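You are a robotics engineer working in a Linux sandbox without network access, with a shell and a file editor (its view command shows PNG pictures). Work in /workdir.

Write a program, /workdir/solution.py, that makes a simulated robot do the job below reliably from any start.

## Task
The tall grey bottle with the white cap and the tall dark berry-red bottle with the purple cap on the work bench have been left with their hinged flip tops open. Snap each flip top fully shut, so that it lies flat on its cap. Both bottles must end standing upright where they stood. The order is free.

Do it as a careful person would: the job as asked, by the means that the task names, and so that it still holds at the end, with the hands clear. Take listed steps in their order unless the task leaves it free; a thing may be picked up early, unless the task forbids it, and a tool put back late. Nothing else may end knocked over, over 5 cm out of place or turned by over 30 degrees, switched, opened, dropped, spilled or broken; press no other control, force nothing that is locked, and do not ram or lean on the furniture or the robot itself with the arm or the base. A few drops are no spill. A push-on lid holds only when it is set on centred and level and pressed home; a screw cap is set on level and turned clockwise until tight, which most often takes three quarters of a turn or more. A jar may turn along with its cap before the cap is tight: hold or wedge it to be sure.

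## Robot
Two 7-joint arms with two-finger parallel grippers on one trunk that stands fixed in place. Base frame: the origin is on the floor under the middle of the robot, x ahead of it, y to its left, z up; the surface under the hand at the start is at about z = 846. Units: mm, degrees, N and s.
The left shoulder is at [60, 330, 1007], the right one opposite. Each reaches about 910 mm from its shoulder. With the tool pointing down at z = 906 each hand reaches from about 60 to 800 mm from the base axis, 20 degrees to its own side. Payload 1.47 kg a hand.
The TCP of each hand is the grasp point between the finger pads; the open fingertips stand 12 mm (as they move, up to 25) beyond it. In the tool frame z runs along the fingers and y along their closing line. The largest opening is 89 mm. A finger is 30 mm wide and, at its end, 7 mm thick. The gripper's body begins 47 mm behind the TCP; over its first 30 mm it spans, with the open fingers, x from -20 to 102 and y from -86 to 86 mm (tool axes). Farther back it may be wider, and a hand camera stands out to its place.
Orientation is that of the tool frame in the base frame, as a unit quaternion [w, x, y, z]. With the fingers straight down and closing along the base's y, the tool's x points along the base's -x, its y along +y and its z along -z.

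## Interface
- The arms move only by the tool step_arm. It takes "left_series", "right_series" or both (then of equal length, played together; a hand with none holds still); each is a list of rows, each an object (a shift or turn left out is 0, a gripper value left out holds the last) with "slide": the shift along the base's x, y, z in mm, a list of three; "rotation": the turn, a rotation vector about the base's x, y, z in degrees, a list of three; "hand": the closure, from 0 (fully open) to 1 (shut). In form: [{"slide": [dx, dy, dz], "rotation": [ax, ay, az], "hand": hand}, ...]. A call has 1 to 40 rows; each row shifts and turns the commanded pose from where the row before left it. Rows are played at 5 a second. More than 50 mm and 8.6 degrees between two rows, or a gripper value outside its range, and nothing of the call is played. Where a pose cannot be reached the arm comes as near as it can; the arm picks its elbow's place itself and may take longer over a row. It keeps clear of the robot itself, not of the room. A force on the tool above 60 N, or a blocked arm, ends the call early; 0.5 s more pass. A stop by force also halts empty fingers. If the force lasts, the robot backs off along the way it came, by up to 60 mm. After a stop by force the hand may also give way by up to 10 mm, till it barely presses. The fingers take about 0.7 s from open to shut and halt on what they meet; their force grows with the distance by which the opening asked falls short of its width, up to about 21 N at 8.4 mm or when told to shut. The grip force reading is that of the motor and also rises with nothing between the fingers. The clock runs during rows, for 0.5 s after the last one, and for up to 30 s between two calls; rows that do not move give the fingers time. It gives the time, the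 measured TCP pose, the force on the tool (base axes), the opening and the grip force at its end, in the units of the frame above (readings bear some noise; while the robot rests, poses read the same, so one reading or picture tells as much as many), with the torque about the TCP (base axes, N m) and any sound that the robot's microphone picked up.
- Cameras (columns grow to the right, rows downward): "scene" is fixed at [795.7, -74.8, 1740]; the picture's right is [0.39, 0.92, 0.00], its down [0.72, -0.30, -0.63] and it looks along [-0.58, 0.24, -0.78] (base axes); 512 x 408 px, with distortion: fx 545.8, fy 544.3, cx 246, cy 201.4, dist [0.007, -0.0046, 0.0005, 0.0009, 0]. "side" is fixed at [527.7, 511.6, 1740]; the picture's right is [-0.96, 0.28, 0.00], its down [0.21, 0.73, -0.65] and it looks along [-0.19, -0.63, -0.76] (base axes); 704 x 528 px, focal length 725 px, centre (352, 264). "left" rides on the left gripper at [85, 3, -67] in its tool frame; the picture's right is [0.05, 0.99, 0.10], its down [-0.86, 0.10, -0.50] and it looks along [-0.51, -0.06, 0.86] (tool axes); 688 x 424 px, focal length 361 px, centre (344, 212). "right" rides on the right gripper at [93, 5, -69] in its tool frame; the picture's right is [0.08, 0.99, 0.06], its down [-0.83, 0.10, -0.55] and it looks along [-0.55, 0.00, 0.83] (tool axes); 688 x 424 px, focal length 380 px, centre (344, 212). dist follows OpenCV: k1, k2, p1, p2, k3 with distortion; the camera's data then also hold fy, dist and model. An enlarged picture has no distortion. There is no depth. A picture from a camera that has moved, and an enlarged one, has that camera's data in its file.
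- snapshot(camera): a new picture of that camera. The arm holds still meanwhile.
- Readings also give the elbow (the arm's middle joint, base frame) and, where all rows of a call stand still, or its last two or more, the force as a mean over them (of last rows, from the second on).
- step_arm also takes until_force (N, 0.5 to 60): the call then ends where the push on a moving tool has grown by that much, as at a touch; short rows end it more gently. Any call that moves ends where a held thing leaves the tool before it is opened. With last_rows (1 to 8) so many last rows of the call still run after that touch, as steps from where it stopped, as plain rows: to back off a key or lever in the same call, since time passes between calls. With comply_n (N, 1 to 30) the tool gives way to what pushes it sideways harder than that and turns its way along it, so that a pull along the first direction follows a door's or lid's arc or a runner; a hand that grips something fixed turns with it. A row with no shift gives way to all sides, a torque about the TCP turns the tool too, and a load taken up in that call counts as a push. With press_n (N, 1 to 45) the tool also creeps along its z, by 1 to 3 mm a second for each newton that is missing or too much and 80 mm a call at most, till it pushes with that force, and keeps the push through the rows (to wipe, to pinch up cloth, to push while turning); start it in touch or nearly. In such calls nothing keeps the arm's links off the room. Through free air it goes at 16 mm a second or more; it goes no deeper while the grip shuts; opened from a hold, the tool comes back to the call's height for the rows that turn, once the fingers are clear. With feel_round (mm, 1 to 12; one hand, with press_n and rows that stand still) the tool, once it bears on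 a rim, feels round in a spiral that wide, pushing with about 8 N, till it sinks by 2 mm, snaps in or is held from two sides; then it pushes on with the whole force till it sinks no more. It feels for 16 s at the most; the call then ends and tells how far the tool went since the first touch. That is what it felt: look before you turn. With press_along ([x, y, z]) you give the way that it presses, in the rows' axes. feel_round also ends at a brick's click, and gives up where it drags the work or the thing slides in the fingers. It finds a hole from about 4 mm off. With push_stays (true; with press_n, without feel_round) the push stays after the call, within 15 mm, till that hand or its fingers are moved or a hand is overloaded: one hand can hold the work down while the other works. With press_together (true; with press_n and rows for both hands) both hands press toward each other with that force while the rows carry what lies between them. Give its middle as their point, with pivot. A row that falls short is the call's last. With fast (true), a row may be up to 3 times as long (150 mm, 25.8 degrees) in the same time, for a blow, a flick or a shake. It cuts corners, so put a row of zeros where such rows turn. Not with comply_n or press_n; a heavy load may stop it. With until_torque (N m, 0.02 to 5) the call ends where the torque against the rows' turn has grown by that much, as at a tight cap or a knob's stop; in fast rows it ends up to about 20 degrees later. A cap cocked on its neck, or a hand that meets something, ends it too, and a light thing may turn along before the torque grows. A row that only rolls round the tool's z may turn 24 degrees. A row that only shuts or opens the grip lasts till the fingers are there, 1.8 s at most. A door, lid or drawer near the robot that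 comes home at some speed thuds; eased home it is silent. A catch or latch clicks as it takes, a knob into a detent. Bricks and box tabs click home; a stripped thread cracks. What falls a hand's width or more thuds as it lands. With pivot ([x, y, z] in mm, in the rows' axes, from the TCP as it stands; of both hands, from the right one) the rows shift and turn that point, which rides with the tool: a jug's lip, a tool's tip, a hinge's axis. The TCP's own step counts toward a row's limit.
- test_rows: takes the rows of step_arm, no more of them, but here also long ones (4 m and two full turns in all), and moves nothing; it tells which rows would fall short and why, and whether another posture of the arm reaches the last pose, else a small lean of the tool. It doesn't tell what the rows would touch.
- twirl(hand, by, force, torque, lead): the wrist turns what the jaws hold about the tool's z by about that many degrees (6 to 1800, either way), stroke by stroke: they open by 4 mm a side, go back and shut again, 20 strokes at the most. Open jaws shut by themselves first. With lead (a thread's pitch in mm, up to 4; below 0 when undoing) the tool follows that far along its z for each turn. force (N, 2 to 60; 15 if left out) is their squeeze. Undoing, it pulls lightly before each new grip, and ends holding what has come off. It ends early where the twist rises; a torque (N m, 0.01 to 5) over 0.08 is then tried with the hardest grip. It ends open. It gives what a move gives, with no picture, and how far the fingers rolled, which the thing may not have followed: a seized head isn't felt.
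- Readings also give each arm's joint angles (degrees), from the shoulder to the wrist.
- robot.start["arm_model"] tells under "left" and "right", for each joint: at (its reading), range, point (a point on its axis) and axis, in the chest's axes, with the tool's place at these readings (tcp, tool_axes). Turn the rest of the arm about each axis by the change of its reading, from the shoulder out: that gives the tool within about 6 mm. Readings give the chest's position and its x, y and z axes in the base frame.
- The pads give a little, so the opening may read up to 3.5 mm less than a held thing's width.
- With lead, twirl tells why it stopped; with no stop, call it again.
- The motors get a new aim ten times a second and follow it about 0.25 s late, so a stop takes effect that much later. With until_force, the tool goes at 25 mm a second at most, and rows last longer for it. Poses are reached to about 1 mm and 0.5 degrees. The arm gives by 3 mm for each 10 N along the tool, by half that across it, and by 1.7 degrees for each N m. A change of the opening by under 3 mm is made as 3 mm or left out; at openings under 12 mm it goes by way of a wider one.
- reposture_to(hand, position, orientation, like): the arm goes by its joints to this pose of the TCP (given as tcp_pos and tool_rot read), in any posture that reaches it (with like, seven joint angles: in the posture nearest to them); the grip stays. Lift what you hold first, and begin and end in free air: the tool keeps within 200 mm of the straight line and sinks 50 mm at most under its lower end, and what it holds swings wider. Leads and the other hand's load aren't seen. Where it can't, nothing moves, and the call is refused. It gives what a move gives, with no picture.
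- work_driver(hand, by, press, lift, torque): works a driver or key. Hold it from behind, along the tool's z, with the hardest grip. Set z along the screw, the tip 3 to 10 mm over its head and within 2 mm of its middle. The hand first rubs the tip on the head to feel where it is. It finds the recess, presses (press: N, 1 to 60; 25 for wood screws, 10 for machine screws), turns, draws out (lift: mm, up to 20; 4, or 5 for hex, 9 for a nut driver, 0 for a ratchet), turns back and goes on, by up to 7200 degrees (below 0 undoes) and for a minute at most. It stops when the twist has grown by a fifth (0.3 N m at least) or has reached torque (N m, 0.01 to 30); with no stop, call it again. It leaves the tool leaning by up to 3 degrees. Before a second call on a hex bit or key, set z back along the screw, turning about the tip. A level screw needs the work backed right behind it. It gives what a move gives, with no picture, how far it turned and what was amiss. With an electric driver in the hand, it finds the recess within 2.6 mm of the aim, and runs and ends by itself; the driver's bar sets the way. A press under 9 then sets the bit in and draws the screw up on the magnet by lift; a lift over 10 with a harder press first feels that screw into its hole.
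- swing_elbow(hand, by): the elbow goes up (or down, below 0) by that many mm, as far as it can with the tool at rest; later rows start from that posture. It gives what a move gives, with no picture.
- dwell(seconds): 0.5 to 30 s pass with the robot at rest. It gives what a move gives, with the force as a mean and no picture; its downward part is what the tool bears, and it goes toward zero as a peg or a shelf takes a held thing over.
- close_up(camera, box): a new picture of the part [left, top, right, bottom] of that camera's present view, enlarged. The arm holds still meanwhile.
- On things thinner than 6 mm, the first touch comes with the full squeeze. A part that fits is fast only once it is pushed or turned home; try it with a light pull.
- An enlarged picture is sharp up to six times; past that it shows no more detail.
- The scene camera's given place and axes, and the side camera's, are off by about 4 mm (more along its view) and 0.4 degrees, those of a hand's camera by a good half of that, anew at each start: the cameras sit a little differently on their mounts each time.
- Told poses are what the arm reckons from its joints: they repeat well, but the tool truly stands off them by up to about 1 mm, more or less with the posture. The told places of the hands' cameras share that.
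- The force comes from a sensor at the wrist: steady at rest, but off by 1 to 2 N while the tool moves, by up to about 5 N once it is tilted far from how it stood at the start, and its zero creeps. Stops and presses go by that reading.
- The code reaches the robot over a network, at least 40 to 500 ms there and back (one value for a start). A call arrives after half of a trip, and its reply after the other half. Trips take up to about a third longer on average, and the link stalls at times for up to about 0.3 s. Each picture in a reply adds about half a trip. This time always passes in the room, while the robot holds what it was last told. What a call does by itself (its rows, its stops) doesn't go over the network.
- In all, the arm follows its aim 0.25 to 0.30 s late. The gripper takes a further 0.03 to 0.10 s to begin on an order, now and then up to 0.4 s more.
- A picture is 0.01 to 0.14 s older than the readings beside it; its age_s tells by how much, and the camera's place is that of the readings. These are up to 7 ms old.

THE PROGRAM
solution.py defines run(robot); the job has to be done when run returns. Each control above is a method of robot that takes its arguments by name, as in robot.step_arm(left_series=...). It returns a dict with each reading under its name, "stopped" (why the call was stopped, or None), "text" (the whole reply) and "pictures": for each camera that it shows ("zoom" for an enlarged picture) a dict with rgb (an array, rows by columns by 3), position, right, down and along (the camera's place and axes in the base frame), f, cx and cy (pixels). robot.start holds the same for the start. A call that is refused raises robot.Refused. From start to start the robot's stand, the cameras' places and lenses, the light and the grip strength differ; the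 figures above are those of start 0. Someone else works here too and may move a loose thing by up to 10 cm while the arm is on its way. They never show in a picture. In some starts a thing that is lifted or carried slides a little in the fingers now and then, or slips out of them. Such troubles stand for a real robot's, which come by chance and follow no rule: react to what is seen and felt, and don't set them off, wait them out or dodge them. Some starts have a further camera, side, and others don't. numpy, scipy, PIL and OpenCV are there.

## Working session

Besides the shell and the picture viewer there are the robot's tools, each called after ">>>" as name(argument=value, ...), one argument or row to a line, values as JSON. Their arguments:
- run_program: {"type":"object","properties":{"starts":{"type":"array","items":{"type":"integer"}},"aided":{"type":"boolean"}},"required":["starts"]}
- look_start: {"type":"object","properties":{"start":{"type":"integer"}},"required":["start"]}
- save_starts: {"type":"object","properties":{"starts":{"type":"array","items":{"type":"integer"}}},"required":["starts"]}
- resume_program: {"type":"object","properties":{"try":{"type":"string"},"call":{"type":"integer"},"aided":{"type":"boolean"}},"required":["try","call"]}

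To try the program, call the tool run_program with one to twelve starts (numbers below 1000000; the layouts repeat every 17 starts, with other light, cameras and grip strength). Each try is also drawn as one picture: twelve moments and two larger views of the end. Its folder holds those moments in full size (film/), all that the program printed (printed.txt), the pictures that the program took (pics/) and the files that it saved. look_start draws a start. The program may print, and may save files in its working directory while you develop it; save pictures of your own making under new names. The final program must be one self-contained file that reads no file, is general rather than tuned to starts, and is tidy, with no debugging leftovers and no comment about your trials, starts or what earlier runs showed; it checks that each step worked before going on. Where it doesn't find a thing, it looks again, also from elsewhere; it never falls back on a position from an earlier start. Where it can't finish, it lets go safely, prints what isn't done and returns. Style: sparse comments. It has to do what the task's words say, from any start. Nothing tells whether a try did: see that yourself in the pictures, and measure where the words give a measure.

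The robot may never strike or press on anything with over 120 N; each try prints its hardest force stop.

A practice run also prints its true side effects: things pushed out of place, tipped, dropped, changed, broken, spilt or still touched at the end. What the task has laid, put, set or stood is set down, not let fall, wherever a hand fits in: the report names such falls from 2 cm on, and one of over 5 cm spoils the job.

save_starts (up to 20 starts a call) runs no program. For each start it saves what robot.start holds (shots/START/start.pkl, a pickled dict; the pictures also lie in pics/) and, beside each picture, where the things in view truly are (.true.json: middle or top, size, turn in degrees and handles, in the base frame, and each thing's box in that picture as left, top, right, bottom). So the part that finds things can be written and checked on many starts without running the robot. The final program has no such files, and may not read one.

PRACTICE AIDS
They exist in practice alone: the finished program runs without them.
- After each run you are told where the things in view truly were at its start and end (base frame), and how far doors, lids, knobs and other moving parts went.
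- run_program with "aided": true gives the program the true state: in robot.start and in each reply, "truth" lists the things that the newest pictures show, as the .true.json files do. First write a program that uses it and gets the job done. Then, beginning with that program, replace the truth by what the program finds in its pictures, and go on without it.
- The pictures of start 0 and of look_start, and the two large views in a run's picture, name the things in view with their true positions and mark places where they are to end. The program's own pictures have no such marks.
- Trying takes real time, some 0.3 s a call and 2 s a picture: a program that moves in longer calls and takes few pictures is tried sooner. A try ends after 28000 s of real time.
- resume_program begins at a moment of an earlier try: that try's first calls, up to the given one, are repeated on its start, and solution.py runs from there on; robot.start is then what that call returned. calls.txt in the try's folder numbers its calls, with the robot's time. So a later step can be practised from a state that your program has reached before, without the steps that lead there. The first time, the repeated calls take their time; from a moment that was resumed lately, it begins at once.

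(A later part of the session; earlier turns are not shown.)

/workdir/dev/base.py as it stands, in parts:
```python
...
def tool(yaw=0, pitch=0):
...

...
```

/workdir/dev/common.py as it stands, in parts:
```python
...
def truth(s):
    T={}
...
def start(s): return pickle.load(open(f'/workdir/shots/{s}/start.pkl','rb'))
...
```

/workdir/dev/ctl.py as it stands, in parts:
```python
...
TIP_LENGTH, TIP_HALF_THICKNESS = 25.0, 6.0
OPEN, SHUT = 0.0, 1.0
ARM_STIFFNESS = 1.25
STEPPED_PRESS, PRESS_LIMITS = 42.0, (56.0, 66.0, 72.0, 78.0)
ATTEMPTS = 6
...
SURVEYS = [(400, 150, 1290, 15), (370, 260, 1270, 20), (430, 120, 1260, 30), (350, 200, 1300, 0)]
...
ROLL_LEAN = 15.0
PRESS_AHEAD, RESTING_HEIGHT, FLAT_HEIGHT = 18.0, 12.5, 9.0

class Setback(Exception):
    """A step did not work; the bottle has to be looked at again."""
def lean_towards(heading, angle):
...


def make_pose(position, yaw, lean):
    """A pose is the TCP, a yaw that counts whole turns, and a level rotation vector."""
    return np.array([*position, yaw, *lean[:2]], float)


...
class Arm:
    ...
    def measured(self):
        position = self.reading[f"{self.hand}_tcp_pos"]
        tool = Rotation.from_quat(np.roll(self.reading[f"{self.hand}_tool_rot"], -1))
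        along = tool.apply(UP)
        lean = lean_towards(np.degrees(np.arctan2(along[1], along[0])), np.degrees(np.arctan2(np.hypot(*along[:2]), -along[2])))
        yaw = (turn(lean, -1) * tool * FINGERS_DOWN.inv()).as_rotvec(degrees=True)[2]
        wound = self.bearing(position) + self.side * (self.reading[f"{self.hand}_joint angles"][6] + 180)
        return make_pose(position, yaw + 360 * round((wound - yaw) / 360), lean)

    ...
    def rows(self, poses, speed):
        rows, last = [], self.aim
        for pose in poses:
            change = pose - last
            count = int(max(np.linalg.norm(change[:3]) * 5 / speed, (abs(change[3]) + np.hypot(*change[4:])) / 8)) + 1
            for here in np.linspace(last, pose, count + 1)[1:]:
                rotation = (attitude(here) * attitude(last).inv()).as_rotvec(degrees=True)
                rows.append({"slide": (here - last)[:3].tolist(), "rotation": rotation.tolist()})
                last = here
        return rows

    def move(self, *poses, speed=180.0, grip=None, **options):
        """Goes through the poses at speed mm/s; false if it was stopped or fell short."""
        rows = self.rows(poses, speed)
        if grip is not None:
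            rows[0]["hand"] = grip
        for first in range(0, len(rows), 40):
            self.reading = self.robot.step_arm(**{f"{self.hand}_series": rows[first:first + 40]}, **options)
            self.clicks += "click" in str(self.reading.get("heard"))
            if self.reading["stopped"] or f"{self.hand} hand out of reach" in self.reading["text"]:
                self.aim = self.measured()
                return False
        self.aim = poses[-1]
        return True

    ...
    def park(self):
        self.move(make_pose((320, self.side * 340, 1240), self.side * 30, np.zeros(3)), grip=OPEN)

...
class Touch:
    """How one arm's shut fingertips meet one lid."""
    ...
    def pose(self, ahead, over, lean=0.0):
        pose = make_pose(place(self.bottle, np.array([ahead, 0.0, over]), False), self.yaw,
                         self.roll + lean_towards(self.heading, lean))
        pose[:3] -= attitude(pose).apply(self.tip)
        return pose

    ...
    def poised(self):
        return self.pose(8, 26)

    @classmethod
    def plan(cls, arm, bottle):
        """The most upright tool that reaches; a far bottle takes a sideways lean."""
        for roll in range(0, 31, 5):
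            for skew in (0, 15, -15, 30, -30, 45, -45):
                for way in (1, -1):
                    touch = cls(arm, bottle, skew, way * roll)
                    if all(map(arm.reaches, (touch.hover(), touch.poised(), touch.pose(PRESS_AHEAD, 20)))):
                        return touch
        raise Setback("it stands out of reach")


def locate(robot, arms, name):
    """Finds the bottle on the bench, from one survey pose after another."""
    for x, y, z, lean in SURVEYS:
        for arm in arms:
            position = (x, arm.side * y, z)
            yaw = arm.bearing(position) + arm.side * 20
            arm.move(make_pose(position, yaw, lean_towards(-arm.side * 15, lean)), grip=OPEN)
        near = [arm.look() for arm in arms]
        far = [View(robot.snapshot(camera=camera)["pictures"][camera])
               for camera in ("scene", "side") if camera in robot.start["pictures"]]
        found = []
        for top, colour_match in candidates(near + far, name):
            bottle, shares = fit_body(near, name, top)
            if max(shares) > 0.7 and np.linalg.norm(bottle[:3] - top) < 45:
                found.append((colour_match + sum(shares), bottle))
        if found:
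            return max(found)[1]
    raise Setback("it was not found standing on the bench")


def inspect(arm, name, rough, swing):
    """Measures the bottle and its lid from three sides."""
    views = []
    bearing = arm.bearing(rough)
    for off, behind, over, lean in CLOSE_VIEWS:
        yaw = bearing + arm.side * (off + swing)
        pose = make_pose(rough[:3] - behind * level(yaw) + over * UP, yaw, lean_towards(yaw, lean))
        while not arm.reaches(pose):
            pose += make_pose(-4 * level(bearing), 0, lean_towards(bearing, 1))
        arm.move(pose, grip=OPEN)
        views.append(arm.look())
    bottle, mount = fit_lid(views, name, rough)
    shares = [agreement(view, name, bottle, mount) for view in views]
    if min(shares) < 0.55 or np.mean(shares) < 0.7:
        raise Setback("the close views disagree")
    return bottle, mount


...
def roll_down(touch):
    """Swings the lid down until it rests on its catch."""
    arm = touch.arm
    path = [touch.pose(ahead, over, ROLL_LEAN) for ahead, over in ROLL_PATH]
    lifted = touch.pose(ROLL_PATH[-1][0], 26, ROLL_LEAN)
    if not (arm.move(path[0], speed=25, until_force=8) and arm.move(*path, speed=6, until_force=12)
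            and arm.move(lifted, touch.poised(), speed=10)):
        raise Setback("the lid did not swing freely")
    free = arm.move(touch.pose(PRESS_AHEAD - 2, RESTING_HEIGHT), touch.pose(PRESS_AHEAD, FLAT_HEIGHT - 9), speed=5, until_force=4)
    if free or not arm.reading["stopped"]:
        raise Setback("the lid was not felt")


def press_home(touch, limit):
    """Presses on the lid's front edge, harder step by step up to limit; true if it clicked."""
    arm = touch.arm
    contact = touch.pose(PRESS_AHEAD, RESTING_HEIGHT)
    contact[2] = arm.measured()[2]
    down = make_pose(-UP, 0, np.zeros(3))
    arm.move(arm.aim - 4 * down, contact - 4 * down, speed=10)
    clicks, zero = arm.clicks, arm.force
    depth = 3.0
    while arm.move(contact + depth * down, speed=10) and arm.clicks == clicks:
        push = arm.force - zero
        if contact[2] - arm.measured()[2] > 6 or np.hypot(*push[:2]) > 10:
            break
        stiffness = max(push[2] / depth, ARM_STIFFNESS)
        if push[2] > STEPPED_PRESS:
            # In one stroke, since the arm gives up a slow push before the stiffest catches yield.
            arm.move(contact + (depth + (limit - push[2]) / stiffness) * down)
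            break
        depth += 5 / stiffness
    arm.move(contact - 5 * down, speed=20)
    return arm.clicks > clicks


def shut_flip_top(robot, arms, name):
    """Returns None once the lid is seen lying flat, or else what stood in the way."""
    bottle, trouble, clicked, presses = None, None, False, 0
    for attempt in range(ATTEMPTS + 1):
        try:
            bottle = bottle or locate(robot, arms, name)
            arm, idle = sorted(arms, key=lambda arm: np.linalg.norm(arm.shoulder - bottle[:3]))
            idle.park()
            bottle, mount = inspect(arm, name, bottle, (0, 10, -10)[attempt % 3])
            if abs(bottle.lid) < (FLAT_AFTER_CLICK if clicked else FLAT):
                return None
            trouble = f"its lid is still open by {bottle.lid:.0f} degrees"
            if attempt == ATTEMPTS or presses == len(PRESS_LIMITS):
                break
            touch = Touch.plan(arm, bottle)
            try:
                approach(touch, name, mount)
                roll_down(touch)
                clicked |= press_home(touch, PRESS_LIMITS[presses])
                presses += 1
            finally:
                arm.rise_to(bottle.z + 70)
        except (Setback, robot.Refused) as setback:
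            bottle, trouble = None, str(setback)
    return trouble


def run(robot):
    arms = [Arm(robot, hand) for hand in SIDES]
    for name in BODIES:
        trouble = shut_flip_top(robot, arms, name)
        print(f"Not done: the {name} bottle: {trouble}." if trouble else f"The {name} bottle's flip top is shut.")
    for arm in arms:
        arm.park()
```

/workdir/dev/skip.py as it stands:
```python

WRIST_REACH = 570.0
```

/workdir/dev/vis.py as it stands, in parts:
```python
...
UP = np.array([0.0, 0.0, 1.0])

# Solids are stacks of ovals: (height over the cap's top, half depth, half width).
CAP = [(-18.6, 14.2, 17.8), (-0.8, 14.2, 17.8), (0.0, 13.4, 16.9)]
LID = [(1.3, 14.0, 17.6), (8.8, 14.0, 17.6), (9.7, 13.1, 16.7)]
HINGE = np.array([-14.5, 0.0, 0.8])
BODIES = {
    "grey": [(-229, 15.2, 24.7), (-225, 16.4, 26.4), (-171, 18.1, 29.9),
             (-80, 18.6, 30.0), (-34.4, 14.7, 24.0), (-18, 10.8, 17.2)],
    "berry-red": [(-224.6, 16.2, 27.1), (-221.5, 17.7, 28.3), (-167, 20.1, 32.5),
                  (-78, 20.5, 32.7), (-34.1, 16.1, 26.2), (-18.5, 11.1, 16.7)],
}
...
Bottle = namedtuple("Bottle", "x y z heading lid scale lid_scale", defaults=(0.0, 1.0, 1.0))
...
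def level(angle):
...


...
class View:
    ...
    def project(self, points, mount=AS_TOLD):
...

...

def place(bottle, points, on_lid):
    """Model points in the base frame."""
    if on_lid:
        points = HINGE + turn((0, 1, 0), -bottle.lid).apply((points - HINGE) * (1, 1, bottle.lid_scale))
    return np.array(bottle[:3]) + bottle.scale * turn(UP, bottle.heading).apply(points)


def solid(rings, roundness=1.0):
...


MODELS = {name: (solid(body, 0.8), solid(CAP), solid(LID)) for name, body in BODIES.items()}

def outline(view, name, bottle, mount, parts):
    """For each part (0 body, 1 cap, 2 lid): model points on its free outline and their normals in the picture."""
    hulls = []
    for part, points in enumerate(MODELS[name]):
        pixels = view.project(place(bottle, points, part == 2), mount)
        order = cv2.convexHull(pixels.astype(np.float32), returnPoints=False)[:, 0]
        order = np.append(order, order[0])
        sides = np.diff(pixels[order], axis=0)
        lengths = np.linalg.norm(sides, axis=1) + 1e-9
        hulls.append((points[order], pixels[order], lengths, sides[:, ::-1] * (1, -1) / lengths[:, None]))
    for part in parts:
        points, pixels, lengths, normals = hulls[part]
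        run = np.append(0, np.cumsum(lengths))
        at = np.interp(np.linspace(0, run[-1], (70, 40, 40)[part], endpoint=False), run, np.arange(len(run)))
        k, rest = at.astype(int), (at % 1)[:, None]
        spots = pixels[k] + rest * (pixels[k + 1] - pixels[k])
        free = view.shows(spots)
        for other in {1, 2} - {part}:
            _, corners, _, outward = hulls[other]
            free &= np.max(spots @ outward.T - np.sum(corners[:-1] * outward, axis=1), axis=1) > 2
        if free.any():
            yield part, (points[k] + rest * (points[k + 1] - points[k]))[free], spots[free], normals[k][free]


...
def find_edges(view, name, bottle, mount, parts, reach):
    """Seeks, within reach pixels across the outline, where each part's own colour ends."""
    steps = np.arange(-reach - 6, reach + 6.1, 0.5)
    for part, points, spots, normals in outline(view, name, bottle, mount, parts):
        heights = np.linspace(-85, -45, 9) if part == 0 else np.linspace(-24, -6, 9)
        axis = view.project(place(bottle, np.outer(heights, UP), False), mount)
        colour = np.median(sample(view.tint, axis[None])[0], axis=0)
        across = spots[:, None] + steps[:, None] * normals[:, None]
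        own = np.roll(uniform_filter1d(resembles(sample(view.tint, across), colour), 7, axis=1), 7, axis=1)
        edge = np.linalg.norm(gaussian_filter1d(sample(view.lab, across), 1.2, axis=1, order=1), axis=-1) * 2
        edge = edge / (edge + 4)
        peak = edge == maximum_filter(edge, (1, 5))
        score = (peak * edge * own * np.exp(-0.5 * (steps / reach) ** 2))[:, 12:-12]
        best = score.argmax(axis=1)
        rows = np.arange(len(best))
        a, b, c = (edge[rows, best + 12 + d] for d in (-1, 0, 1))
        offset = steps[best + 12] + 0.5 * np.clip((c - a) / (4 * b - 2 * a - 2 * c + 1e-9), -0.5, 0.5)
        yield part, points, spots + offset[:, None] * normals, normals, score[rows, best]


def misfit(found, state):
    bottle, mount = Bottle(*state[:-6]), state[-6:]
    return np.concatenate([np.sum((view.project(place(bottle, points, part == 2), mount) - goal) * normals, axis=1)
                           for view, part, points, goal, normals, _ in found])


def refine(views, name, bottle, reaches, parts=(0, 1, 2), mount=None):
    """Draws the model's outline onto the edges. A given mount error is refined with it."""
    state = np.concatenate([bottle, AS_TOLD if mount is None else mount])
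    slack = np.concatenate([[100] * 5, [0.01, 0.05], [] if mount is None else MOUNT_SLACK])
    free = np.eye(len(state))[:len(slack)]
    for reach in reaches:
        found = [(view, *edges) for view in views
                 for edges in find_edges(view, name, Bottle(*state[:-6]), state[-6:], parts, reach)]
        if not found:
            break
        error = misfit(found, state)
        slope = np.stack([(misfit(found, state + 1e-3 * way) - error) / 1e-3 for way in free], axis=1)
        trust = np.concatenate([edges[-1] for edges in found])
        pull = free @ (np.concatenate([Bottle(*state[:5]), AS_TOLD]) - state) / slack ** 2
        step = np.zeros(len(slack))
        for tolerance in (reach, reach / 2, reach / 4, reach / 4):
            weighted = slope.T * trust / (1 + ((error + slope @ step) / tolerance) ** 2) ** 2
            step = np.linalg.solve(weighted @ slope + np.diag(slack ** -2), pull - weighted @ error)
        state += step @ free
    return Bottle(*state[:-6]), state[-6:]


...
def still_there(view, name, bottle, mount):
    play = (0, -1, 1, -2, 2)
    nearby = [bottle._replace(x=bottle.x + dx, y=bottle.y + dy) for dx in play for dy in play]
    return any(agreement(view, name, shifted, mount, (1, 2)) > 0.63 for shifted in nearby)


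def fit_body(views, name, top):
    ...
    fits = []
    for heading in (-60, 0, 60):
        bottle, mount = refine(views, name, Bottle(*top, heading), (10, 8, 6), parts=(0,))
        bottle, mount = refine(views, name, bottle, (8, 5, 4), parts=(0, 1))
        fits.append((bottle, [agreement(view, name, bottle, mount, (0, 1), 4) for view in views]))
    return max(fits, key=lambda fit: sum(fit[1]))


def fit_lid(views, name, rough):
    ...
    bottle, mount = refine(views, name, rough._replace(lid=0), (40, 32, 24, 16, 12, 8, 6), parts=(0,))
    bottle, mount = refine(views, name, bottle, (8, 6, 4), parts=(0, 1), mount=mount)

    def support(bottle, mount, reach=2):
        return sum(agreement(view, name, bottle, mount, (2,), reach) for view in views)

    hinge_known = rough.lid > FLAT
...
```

View /workdir/runs/014_start29/film.png

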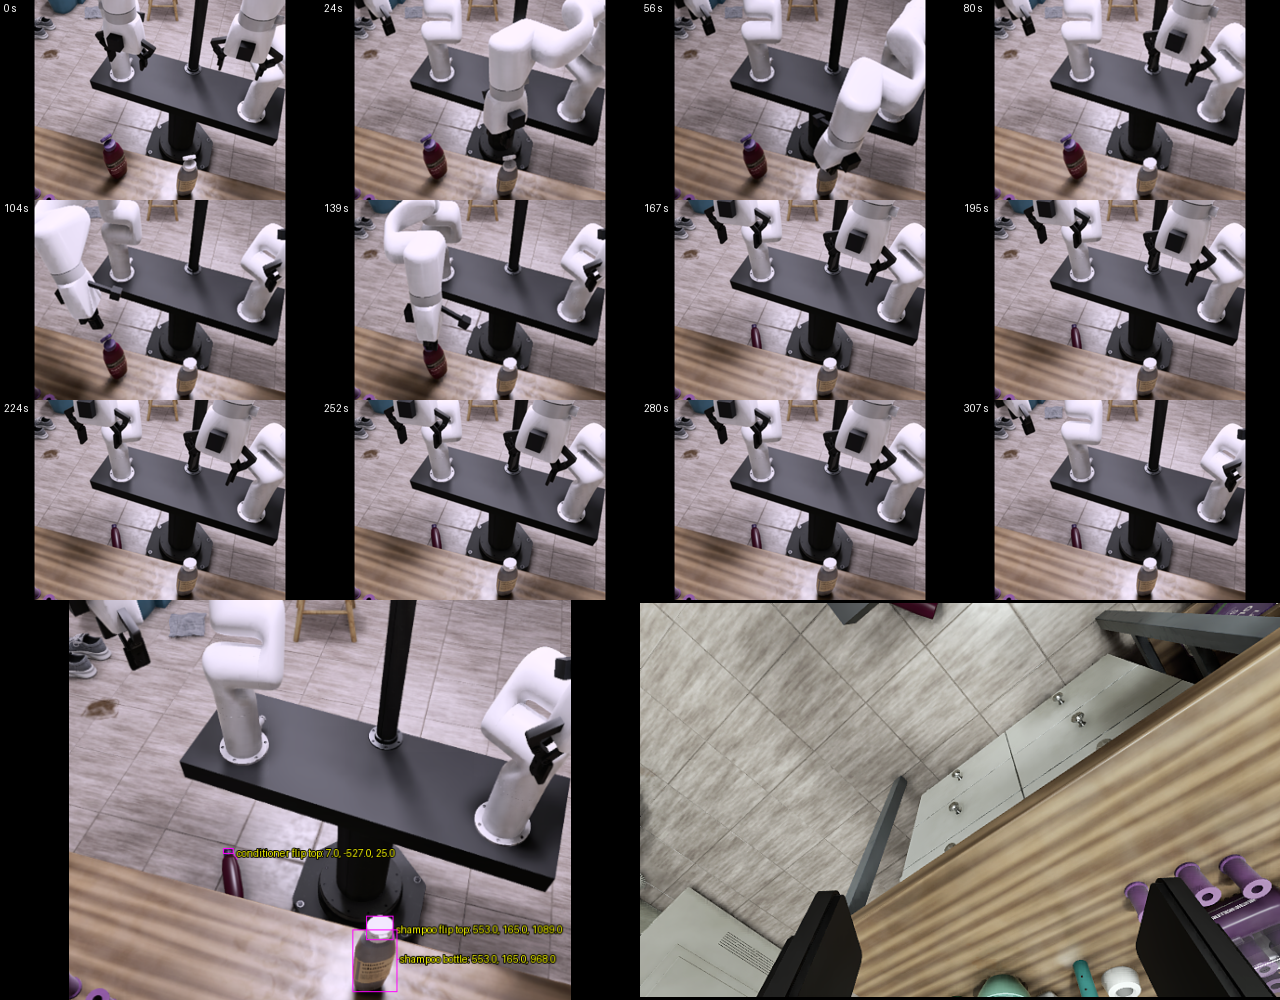

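```bash
cd /workdir/dev; cat vis.py ctl.py > /tmp/sol.py; cat > t9.py <<'E'
import sys; sys.path.insert(0,'/tmp')
from common import *
import sol
from sol import *
np.set_printoptions(suppress=True,linewidth=200,precision=1)
class R: start=start(0)
for r in sorted(glob.glob('/workdir/runs/00[89]*')+glob.glob('/workdir/runs/01[0-3]*')):
    L=pickle.load(open(r+'/log2.pkl','rb'))
    for e in L:
        if e[0]=='press':
            b=e[2];h=np.radians(b[3]);M=np.array([[np.cos(h),np.sin(h),0],[-np.sin(h),np.cos(h),0],[0,0,1]])
            T0=M@np.array(e[1][0][4])
            o=[(round(F[2]),round(float((M@np.array(T)-T0)[1]*1000/F[2]),1),round(float(-(M@F)[0]/F[2]*235+13))) for F,heard,aim,pos,T in e[1] if F[2]>15 and not heard]
            if o and '011' not in r: print(r[-11:],o[-3:])
for s in range(17):
    T=truth(s);o=[]
    for n,h in (('shampoo','left'),('conditioner','right')):
        f=T[n+' flip top'];hd=np.degrees(np.arctan2(f['axis'][0],-f['axis'][1]));p=np.array(f['pivot'])+14.4*level(hd)
        b=Bottle(*p,hd,65);arm=Arm(R,h)
        for wr in range(660,500,-2):
            sol.WRIST_REACH=wr;t=Touch.plan(arm,b)
            if t.heading!=b.heading or np.any(t.roll): break
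        o.append(wr)
    print(s,o,end='; ')
E
python t9.py
```

```text
010_start10 [(19, 7.2, 10)]
/010_start2 [(43, 7.8, 11), (48, 8.5, 10), (52, 8.5, 11)]
/010_start2 [(41, 6.5, 17), (47, 7.8, 16), (52, 7.8, 16)]
/010_start5 [(38, 2.4, 16), (43, 4.9, 15), (48, 5.7, 15)]
/010_start5 [(16, 5.3, 17), (20, 5.8, 17)]
/010_start6 [(39, 4.3, 12), (44, 5.6, 14), (49, 5.8, 15)]
/010_start6 [(44, 6.2, 15), (49, 6.6, 16), (54, 7.4, 15)]
/010_start6 [(44, 7.1, 17), (50, 7.8, 16), (57, 8.6, 16)]
/012_start2 [(37, 7.5, 12), (42, 6.9, 10), (47, 8.2, 9)]
/012_start2 [(36, 10.0, 18), (41, 10.7, 17), (45, 9.1, 20)]
/012_start6 [(33, 4.2, 13), (37, 5.4, 12), (43, 7.0, 11)]
/012_start6 [(33, 4.6, 16), (38, 4.8, 15), (42, 7.0, 14)]
013_start21 [(19, 7.4, 18), (21, 12.2, 13)]
013_start23 [(22, 7.5, 14), (27, 7.8, 13), (30, 12.3, 18)]
013_start23 [(18, 8.1, 17), (23, 8.4, 15), (27, 7.6, 15)]
0 [516, 596]; 1 [566, 594]; 2 [606, 614]; 3 [628, 604]; 4 [578, 606]; 5 [560, 612]; 6 [570, 560]; 7 [584, 550]; 8 [566, 626]; 9 [604, 614]; 10 [610, 574]; 11 [560, 574]; 12 [586, 632]; 13 [574, 564]; 14 [598, 618]; 15 [596, 582]; 16 [594, 612]; 
```

```bash
cd /workdir/dev; python - <<'E'
c=open('ctl.py').read()
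c=c.replace('''        return self.pose(8, 26)
''','''        return self.pose(8, 26)

    def pressing(self, over):
        return self.pose(8, over) + make_pose(8 * level(self.heading))
''')
c=c.replace("def make_pose(position, yaw, lean):","def make_pose(position, yaw=0.0, lean=(0.0, 0.0)):")
c=c.replace("touch.pose(PRESS_AHEAD, 20)","touch.pressing(20)")
c=c.replace("arm.move(touch.pose(PRESS_AHEAD - 2, RESTING_HEIGHT), touch.pose(PRESS_AHEAD, FLAT_HEIGHT - 9), speed=5","arm.move(touch.pressing(RESTING_HEIGHT), touch.pressing(0), speed=5")
c=c.replace("touch.pose(PRESS_AHEAD, RESTING_HEIGHT)","touch.pressing(RESTING_HEIGHT)")
c=c.replace("PRESS_AHEAD, RESTING_HEIGHT, FLAT_HEIGHT = 18.0, 12.5, 9.0","RESTING_HEIGHT = 12.5")
c=c.replace("make_pose(-UP, 0, np.zeros(3))","make_pose(-UP)").replace("self.side * 30, np.zeros(3))","self.side * 30)")
c=c.replace("        if push[2] > STEPPED_PRESS:","        if depth * stiffness > STEPPED_PRESS:")
c=c.replace("(limit - push[2]) / stiffness","(limit - max(push[2], 0.9 * depth)) / stiffness")
open('ctl.py','w').write(c)
d=open('dbg.py').read()
d=d.replace("touch.pose(PRESS_AHEAD, RESTING_HEIGHT)","touch.pressing(RESTING_HEIGHT)")
open('dbg.py','w').write(d)
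E
cat vis.py ctl.py dbg.py skip.py > ../solution.py
```

```text
(no output)
```

>>> run_program(
  starts=[2,29,26],
)

```text
start 2: the program ran to its end; ended at 241 s after 140 calls; force stops 1, the hardest at 61 N; side effects: none; picture: runs/015_start2/film.png
truly, at the start (base frame, mm): shampoo flip top middle [561.0, 118.0, 1089.0], turned to 76.3 degrees (shut 0.0, open 150.0); conditioner flip top middle [567.0, -118.0, 1084.0], turned to 65.0 degrees (shut 0.0, open 150.0); conditioner bottle middle [579.0, -116.0, 956.0], turned 99.0 degrees; shampoo bottle middle [574.0, 126.0, 958.0], turned 121.0 degrees
truly, at the end (base frame, mm): shampoo flip top middle [574.0, 126.0, 1079.0], turned to -0.0 degrees (shut 0.0, open 150.0); conditioner flip top middle [579.0, -116.0, 1074.0], turned to -0.0 degrees (shut 0.0, open 150.0); shampoo bottle middle [574.0, 126.0, 959.0], turned 121.0 degrees; conditioner bottle middle [579.0, -116.0, 956.0], turned 99.0 degrees
truly, parts that move: shampoo flip top turns from 0 (shut) to 150 (open) degrees: 76.3 at the start, -0 to 76.3 on the way, -0 at the end; conditioner flip top turns from 0 (shut) to 150 (open) degrees: 65 at the start, -0 to 65 on the way, -0 at the end; face steamer switch turns from -12 (shut) to 12 (open) degrees: -12 at the start, -12 to -12 on the way, -12 at the end; nail lamp start button slides from 0 (shut) to 2 (open) mm: -0 at the start, -0 to -0 on the way, -0 at the end; wax warmer dial turns from 0 (shut) to 180 (open) degrees: 0 at the start, 0 to 0 on the way, 0 at the end; roller set switch turns from -12 (shut) to 12 (open) degrees: -12 at the start, -12 to -12 on the way, -12 at the end; roller set lid turns from 0 (shut) to 105 (open) degrees: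 -0 at the start, -0 to -0 on the way, -0 at the end
The grey bottle's flip top is shut.
The berry-red bottle's flip top is shut.

start 29: the program ran to its end; ended at 160 s after 84 calls; force stops 0; side effects: none; picture: runs/015_start29/film.png
truly, at the start (base frame, mm): shampoo flip top middle [544.0, 159.0, 1099.0], turned to 61.1 degrees (shut 0.0, open 150.0); conditioner flip top middle [570.0, -79.0, 1094.0], turned to 65.0 degrees (shut 0.0, open 150.0); conditioner bottle middle [576.0, -68.0, 966.0], turned 152.0 degrees; shampoo bottle middle [553.0, 165.0, 968.0], turned 123.0 degrees
truly, at the end (base frame, mm): shampoo flip top middle [553.0, 165.0, 1089.0], turned to -0.0 degrees (shut 0.0, open 150.0); conditioner flip top middle [576.0, -68.0, 1084.0], turned to -0.0 degrees (shut 0.0, open 150.0); shampoo bottle middle [553.0, 165.0, 968.0], turned 123.0 degrees
truly, parts that move: shampoo flip top turns from 0 (shut) to 150 (open) degrees: 61.1 at the start, -0 to 61.1 on the way, -0 at the end; conditioner flip top turns from 0 (shut) to 150 (open) degrees: 65 at the start, -0 to 65 on the way, -0 at the end; face steamer switch turns from -12 (shut) to 12 (open) degrees: -12 at the start, -12 to -12 on the way, -12 at the end; nail lamp start button slides from 0 (shut) to 2 (open) mm: -0 at the start, -0 to -0 on the way, -0 at the end; wax warmer dial turns from 0 (shut) to 180 (open) degrees: 0 at the start, 0 to 0 on the way, 0 at the end; roller set switch turns from -12 (shut) to 12 (open) degrees: -12 at the start, -12 to -12 on the way, -12 at the end; roller set lid turns from 0 (shut) to 105 (open) degrees: -0 at the start, -0 to -0 on the way, -0 at the end
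The grey bottle's flip top is shut.
The berry-red bottle's flip top is shut.

start 26: the program ran to its end; ended at 189 s after 113 calls; force stops 0; side effects: none; picture: runs/015_start26/film.png
truly, at the start (base frame, mm): shampoo flip top middle [563.0, 171.0, 1099.0], turned to 65.0 degrees (shut 0.0, open 150.0); conditioner flip top middle [543.0, -87.0, 1094.0], turned to 70.2 degrees (shut 0.0, open 150.0); conditioner bottle middle [554.0, -80.0, 966.0], turned 124.0 degrees
truly, at the end (base frame, mm): shampoo flip top middle [575.0, 171.0, 1088.0], turned to -0.0 degrees (shut 0.0, open 150.0); conditioner flip top middle [554.0, -80.0, 1083.0], turned to -0.0 degrees (shut 0.0, open 150.0); shampoo bottle middle [575.0, 171.0, 968.0], turned 91.0 degrees; conditioner bottle middle [554.0, -80.0, 966.0], turned 124.0 degrees
truly, parts that move: shampoo flip top turns from 0 (shut) to 150 (open) degrees: 65 at the start, -0 to 65 on the way, -0 at the end; conditioner flip top turns from 0 (shut) to 150 (open) degrees: 70.2 at the start, -0 to 70.2 on the way, -0 at the end; face steamer switch turns from -12 (shut) to 12 (open) degrees: -12 at the start, -12 to -12 on the way, -12 at the end; nail lamp start button slides from 0 (shut) to 2 (open) mm: -0 at the start, -0 to -0 on the way, -0 at the end; wax warmer dial turns from 0 (shut) to 180 (open) degrees: 0 at the start, 0 to 0 on the way, 0 at the end; roller set switch turns from -12 (shut) to 12 (open) degrees: -12 at the start, -12 to -12 on the way, -12 at the end
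The grey bottle's flip top is shut.
The berry-red bottle's flip top is shut.
```

```bash
cd /workdir/runs; for r in 015*; do echo == $r; grep -v -e cand -e locate $r/out.txt | sed 's/\] \[.*//' | cut -c1-150; done
```

```text
== 015_start2
 fit grey [ 573.6  126.5 1075.    30.6   76.7    1.     1. 
 hover left yaw 46 skew 15 [-7.  -7.1  0. ] 0.87
  SHORT left [ 587.2  135.2 1061.7   45.6   -7.    -7.1] stopped in row 1 (left hand): the arm was blocked; the commanded pose is now the measured one
 press touch dz -2.2 Fmax 38 side 2.8 click at []
 fit grey [ 573.2  126.2 1075.    31.3    7.8    1.     1. 
 hover left yaw 46 skew 15 [-6.9 -7.2  0. ] 0.81
  SHORT left [ 586.7  135.  1053.2   46.3   -6.9   -7.2] stopped in row 1 (left hand): the force on the tool passed its limit at 61 N (the readings ar
 press touch dz -2.3 Fmax 37 side 2.3 click at [(-2, 3)]
 fit grey [ 574.1  126.  1074.6   31.3    0.     1.     1. 
 fit berr [ 580.  -115.6 1068.8    9.7   65.6    1.     1. 
 hover right yaw -20 skew -30 [14.1 -5.2  0. ] 0.86
  SHORT right [ 595.1 -117.7 1056.7  -20.3   14.1   -5.2] stopped in row 1 (right hand): the arm was blocked (hand on something outside); the commande
 press touch dz -0.8 Fmax 38 side 2.9 click at []
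 fit berr [ 579.  -115.7 1070.1    9.6    8.     1.     1. 
 hover right yaw -20 skew -30 [14.1 -5.2  0. ] 0.85
  SHORT right [ 594.2 -117.8 1048.5  -20.4   14.1   -5.2] stopped in row 1 (right hand): the arm was blocked; the commanded pose is now the measured o
 press touch dz -2.2 Fmax 37 side 1.8 click at [(-2, 4)]
 fit berr [ 579.7 -115.5 1068.7    9.4    1.4    1.     1. 
== 015_start26
 fit grey [ 574.9  171.6 1084.7    0.7   65.2    1.     1. 
 hover left yaw 46 skew 45 [-7.  -7.2  0. ] 0.83
  SHORT left [ 589.6  176.3 1071.5   45.7   -7.    -7.2] stopped in row 1 (left hand): the arm was blocked; the commanded pose is now the measured one
 press touch dz -1.5 Fmax 37 side 0.8 click at [(-2, 3)]
 fit grey [ 575.1  171.8 1084.2    0.9   -0.3    1.     1. 
 fit berr [ 553.6  -79.7 1078.7   33.8   70.2    1.     1. 
 hover right yaw -101 skew 45 [ -2.9 -14.7   0. ] 1.0
  SHORT right [ 561.1  -67.3 1065.4 -101.2   -2.9  -14.7] stopped in row 1 (right hand): the arm was blocked (hand on something outside); the commande
 press touch dz -1.6 Fmax 38 side 0.9 click at []
 fit berr [ 553.9  -79.8 1078.4   34.5    7.7    1.     1. 
 hover right yaw -100 skew 45 [ -2.7 -14.7   0. ] 0.99
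  SHORT right [ 561.3  -67.3 1057.3 -100.5   -2.7  -14.7] stopped in row 1 (right hand): the arm was blocked (hand on something outside); the commande
 press touch dz -1.6 Fmax 38 side 1.1 click at [(-2, 4)]
 fit berr [ 553.6  -79.6 1078.2   34.2    0.6    1.     1. 
== 015_start29
 fit grey [ 553.   164.9 1082.5   32.4   61.2    1.     1. 
 hover left yaw 47 skew 15 [-3.4 -3.7  0. ] 0.84
  SHORT left [ 568.   172.6 1073.7   47.4   -3.4   -3.7] stopped in row 1 (left hand): the arm was blocked; the commanded pose is now the measured one
 press touch dz 0.3 Fmax 39 side 1.6 click at [(-2, 4)]
 fit grey [ 553.5  164.5 1082.6   33.2    0.     1.     1. 
 fit berr [ 575.2  -67.9 1078.6   61.7   66.     1.     1. 
 hover right yaw -88 skew 30 [  0.4 -15.    0. ] 1.0
  SHORT right [ 578.1  -52.9 1064.1  -88.3    0.4  -15. ] stopped in row 1 (right hand): the arm was blocked (hand on something outside); the commande
 press touch dz -1.2 Fmax 35 side 1.5 click at [(-2, 4)]
 fit berr [ 574.5  -67.8 1079.9   60.2   -0.6    1.     1. 
```

```bash
cd /workdir/dev; grep -l "cand 3" ../runs/*/out.txt | tr '\n' ' '; python - <<'E'
s=open('vis.py').read()
s='''"""Snaps shut the flip tops of the grey and the berry-red bottle.

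Each bottle is found by its colours and measured by fitting its outline in close views. The shut
fingertips swing the lid down and press it home, and another look shows whether it lies flat.
"""
'''+s
s=s.replace('''    return np.concatenate([np.sum((view.project(place(bottle, points, part == 2), mount) - goal) * normals, axis=1)
                           for view, part, points, goal, normals, _ in found])''','''    return np.concatenate([np.sum((view.project(place(bottle, points, part), mount) - goal) * normals, axis=1)
                           for view, part, points, goal, normals, _ in found])''')
s=s.replace("CAP = [(-18.6","CAP_RINGS = [(-18.6").replace("LID = [(1.3","LID_RINGS = [(1.3").replace("BODIES = {","BODY_RINGS = {")
s=s.replace("MODELS = {name: (solid(body, 0.8), solid(CAP), solid(LID)) for name, body in BODIES.items()}","MODELS = {name: (solid(body, 0.8), solid(CAP_RINGS), solid(LID_RINGS)) for name, body in BODY_RINGS.items()}")
s=s.replace("# Solids are stacks","BODY, CAP, LID = PARTS = (0, 1, 2)\n# Parts are stacks")
s=s.replace("def place(bottle, points, on_lid):","def place(bottle, points, part=CAP):").replace("    if on_lid:","    if part == LID:")
s=s.replace("place(bottle, points, part == 2)","place(bottle, points, part)").replace("np.outer(heights, UP), False)","np.outer(heights, UP))")
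s=s.replace('"""For each part (0 body, 1 cap, 2 lid): model points on its free outline and their normals in the picture."""','"""For each part: model points on its unhidden outline, their pixels and their outward normals."""')
s=s.replace("{1, 2} - {part}","{CAP, LID} - {part}").replace("if part == 0 else","if part == BODY else")
s=s.replace("parts=(0, 1, 2)","parts=PARTS").replace("parts=(0,))","[BODY])").replace("parts=(0, 1), mount=mount)","[BODY, CAP], mount)").replace("parts=(0, 1))","[BODY, CAP])")
s=s.replace("mount, (0, 1), 4)","mount, [BODY, CAP], 4)").replace("mount, (2,), reach)","mount, [LID], reach)").replace("mount, (1, 2))","mount, [CAP, LID])")
open('vis.py','w').write(s)

c=open('ctl.py').read()
c=c.replace("np.array([ahead, 0.0, over]), False)","np.array([ahead, 0.0, over]))").replace("for name in BODIES:","for name in MODELS:")
c=c.replace('''        along = tool.apply(UP)
        lean = lean_towards(np.degrees(np.arctan2(along[1], along[0])), np.degrees(np.arctan2(np.hypot(*along[:2]), -along[2])))
''','''        x, y, z = tool.apply(UP)
        lean = lean_towards(np.degrees(np.arctan2(y, x)), np.degrees(np.arctan2(np.hypot(x, y), -z)))
''')
c=c.replace('''            change = pose - last
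            count = int(max(np.linalg.norm(change[:3]) * 5 / speed, (abs(change[3]) + np.hypot(*change[4:])) / 8)) + 1
''','''            change = pose - last
            angle = abs(change[3]) + np.hypot(*change[4:])
            count = int(max(np.linalg.norm(change[:3]) * ROWS_A_SECOND / speed, angle / ROW_ANGLE)) + 1
''')
c=c.replace("len(rows), 40)","len(rows), ROWS_A_CALL)").replace('''            self.reading = self.robot.step_arm(**{f"{self.hand}_series": rows[first:first + 40]}, **options)
''','''            series = {f"{self.hand}_series": rows[first:first + ROWS_A_CALL]}
            self.reading = self.robot.step_arm(**series, **options)
''')
c=c.replace("OPEN, SHUT = 0.0, 1.0\n","OPEN, SHUT = 0.0, 1.0\nROWS_A_CALL, ROWS_A_SECOND, ROW_ANGLE = 40, 5, 8.0\n")
c=c.replace('''    free = arm.move(touch.pressing(RESTING_HEIGHT), touch.pressing(0), speed=5, until_force=4)
    if free or not arm.reading["stopped"]:
        raise Setback("the lid was not felt")
''','''    resting = touch.pressing(RESTING_HEIGHT)
    arm.move(resting, touch.pressing(0), speed=5, until_force=4)
    if not arm.reading["stopped"] or abs(arm.measured()[2] - resting[2]) > 6.5:
        raise Setback("the lid was not felt on its catch")
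''')
c=c.replace('''def locate(robot, arms, name):
    """Finds the bottle on the bench, from one survey pose after another."""
    for x, y, z, lean in SURVEYS:''','''def locate(robot, arms, name, attempt):
    """Finds the bottle on the bench, from one survey pose after another."""
    for x, y, z, lean in np.roll(SURVEYS, -attempt, axis=0):''')
c=c.replace("locate(robot, arms, name)\n","locate(robot, arms, name, attempt)\n")
c=c.replace("def inspect(arm, name, rough, swing):","def inspect(arm, name, rough, attempt):").replace("(off + swing)","(off + (0, 10, -10)[attempt % 3])").replace("bottle, (0, 10, -10)[attempt % 3])","bottle, attempt)")
open('ctl.py','w').write(c)
E
cat vis.py ctl.py dbg.py > ../solution.py; cat vis.py ctl.py | awk 'length>118'
```

```text
(no output)
```

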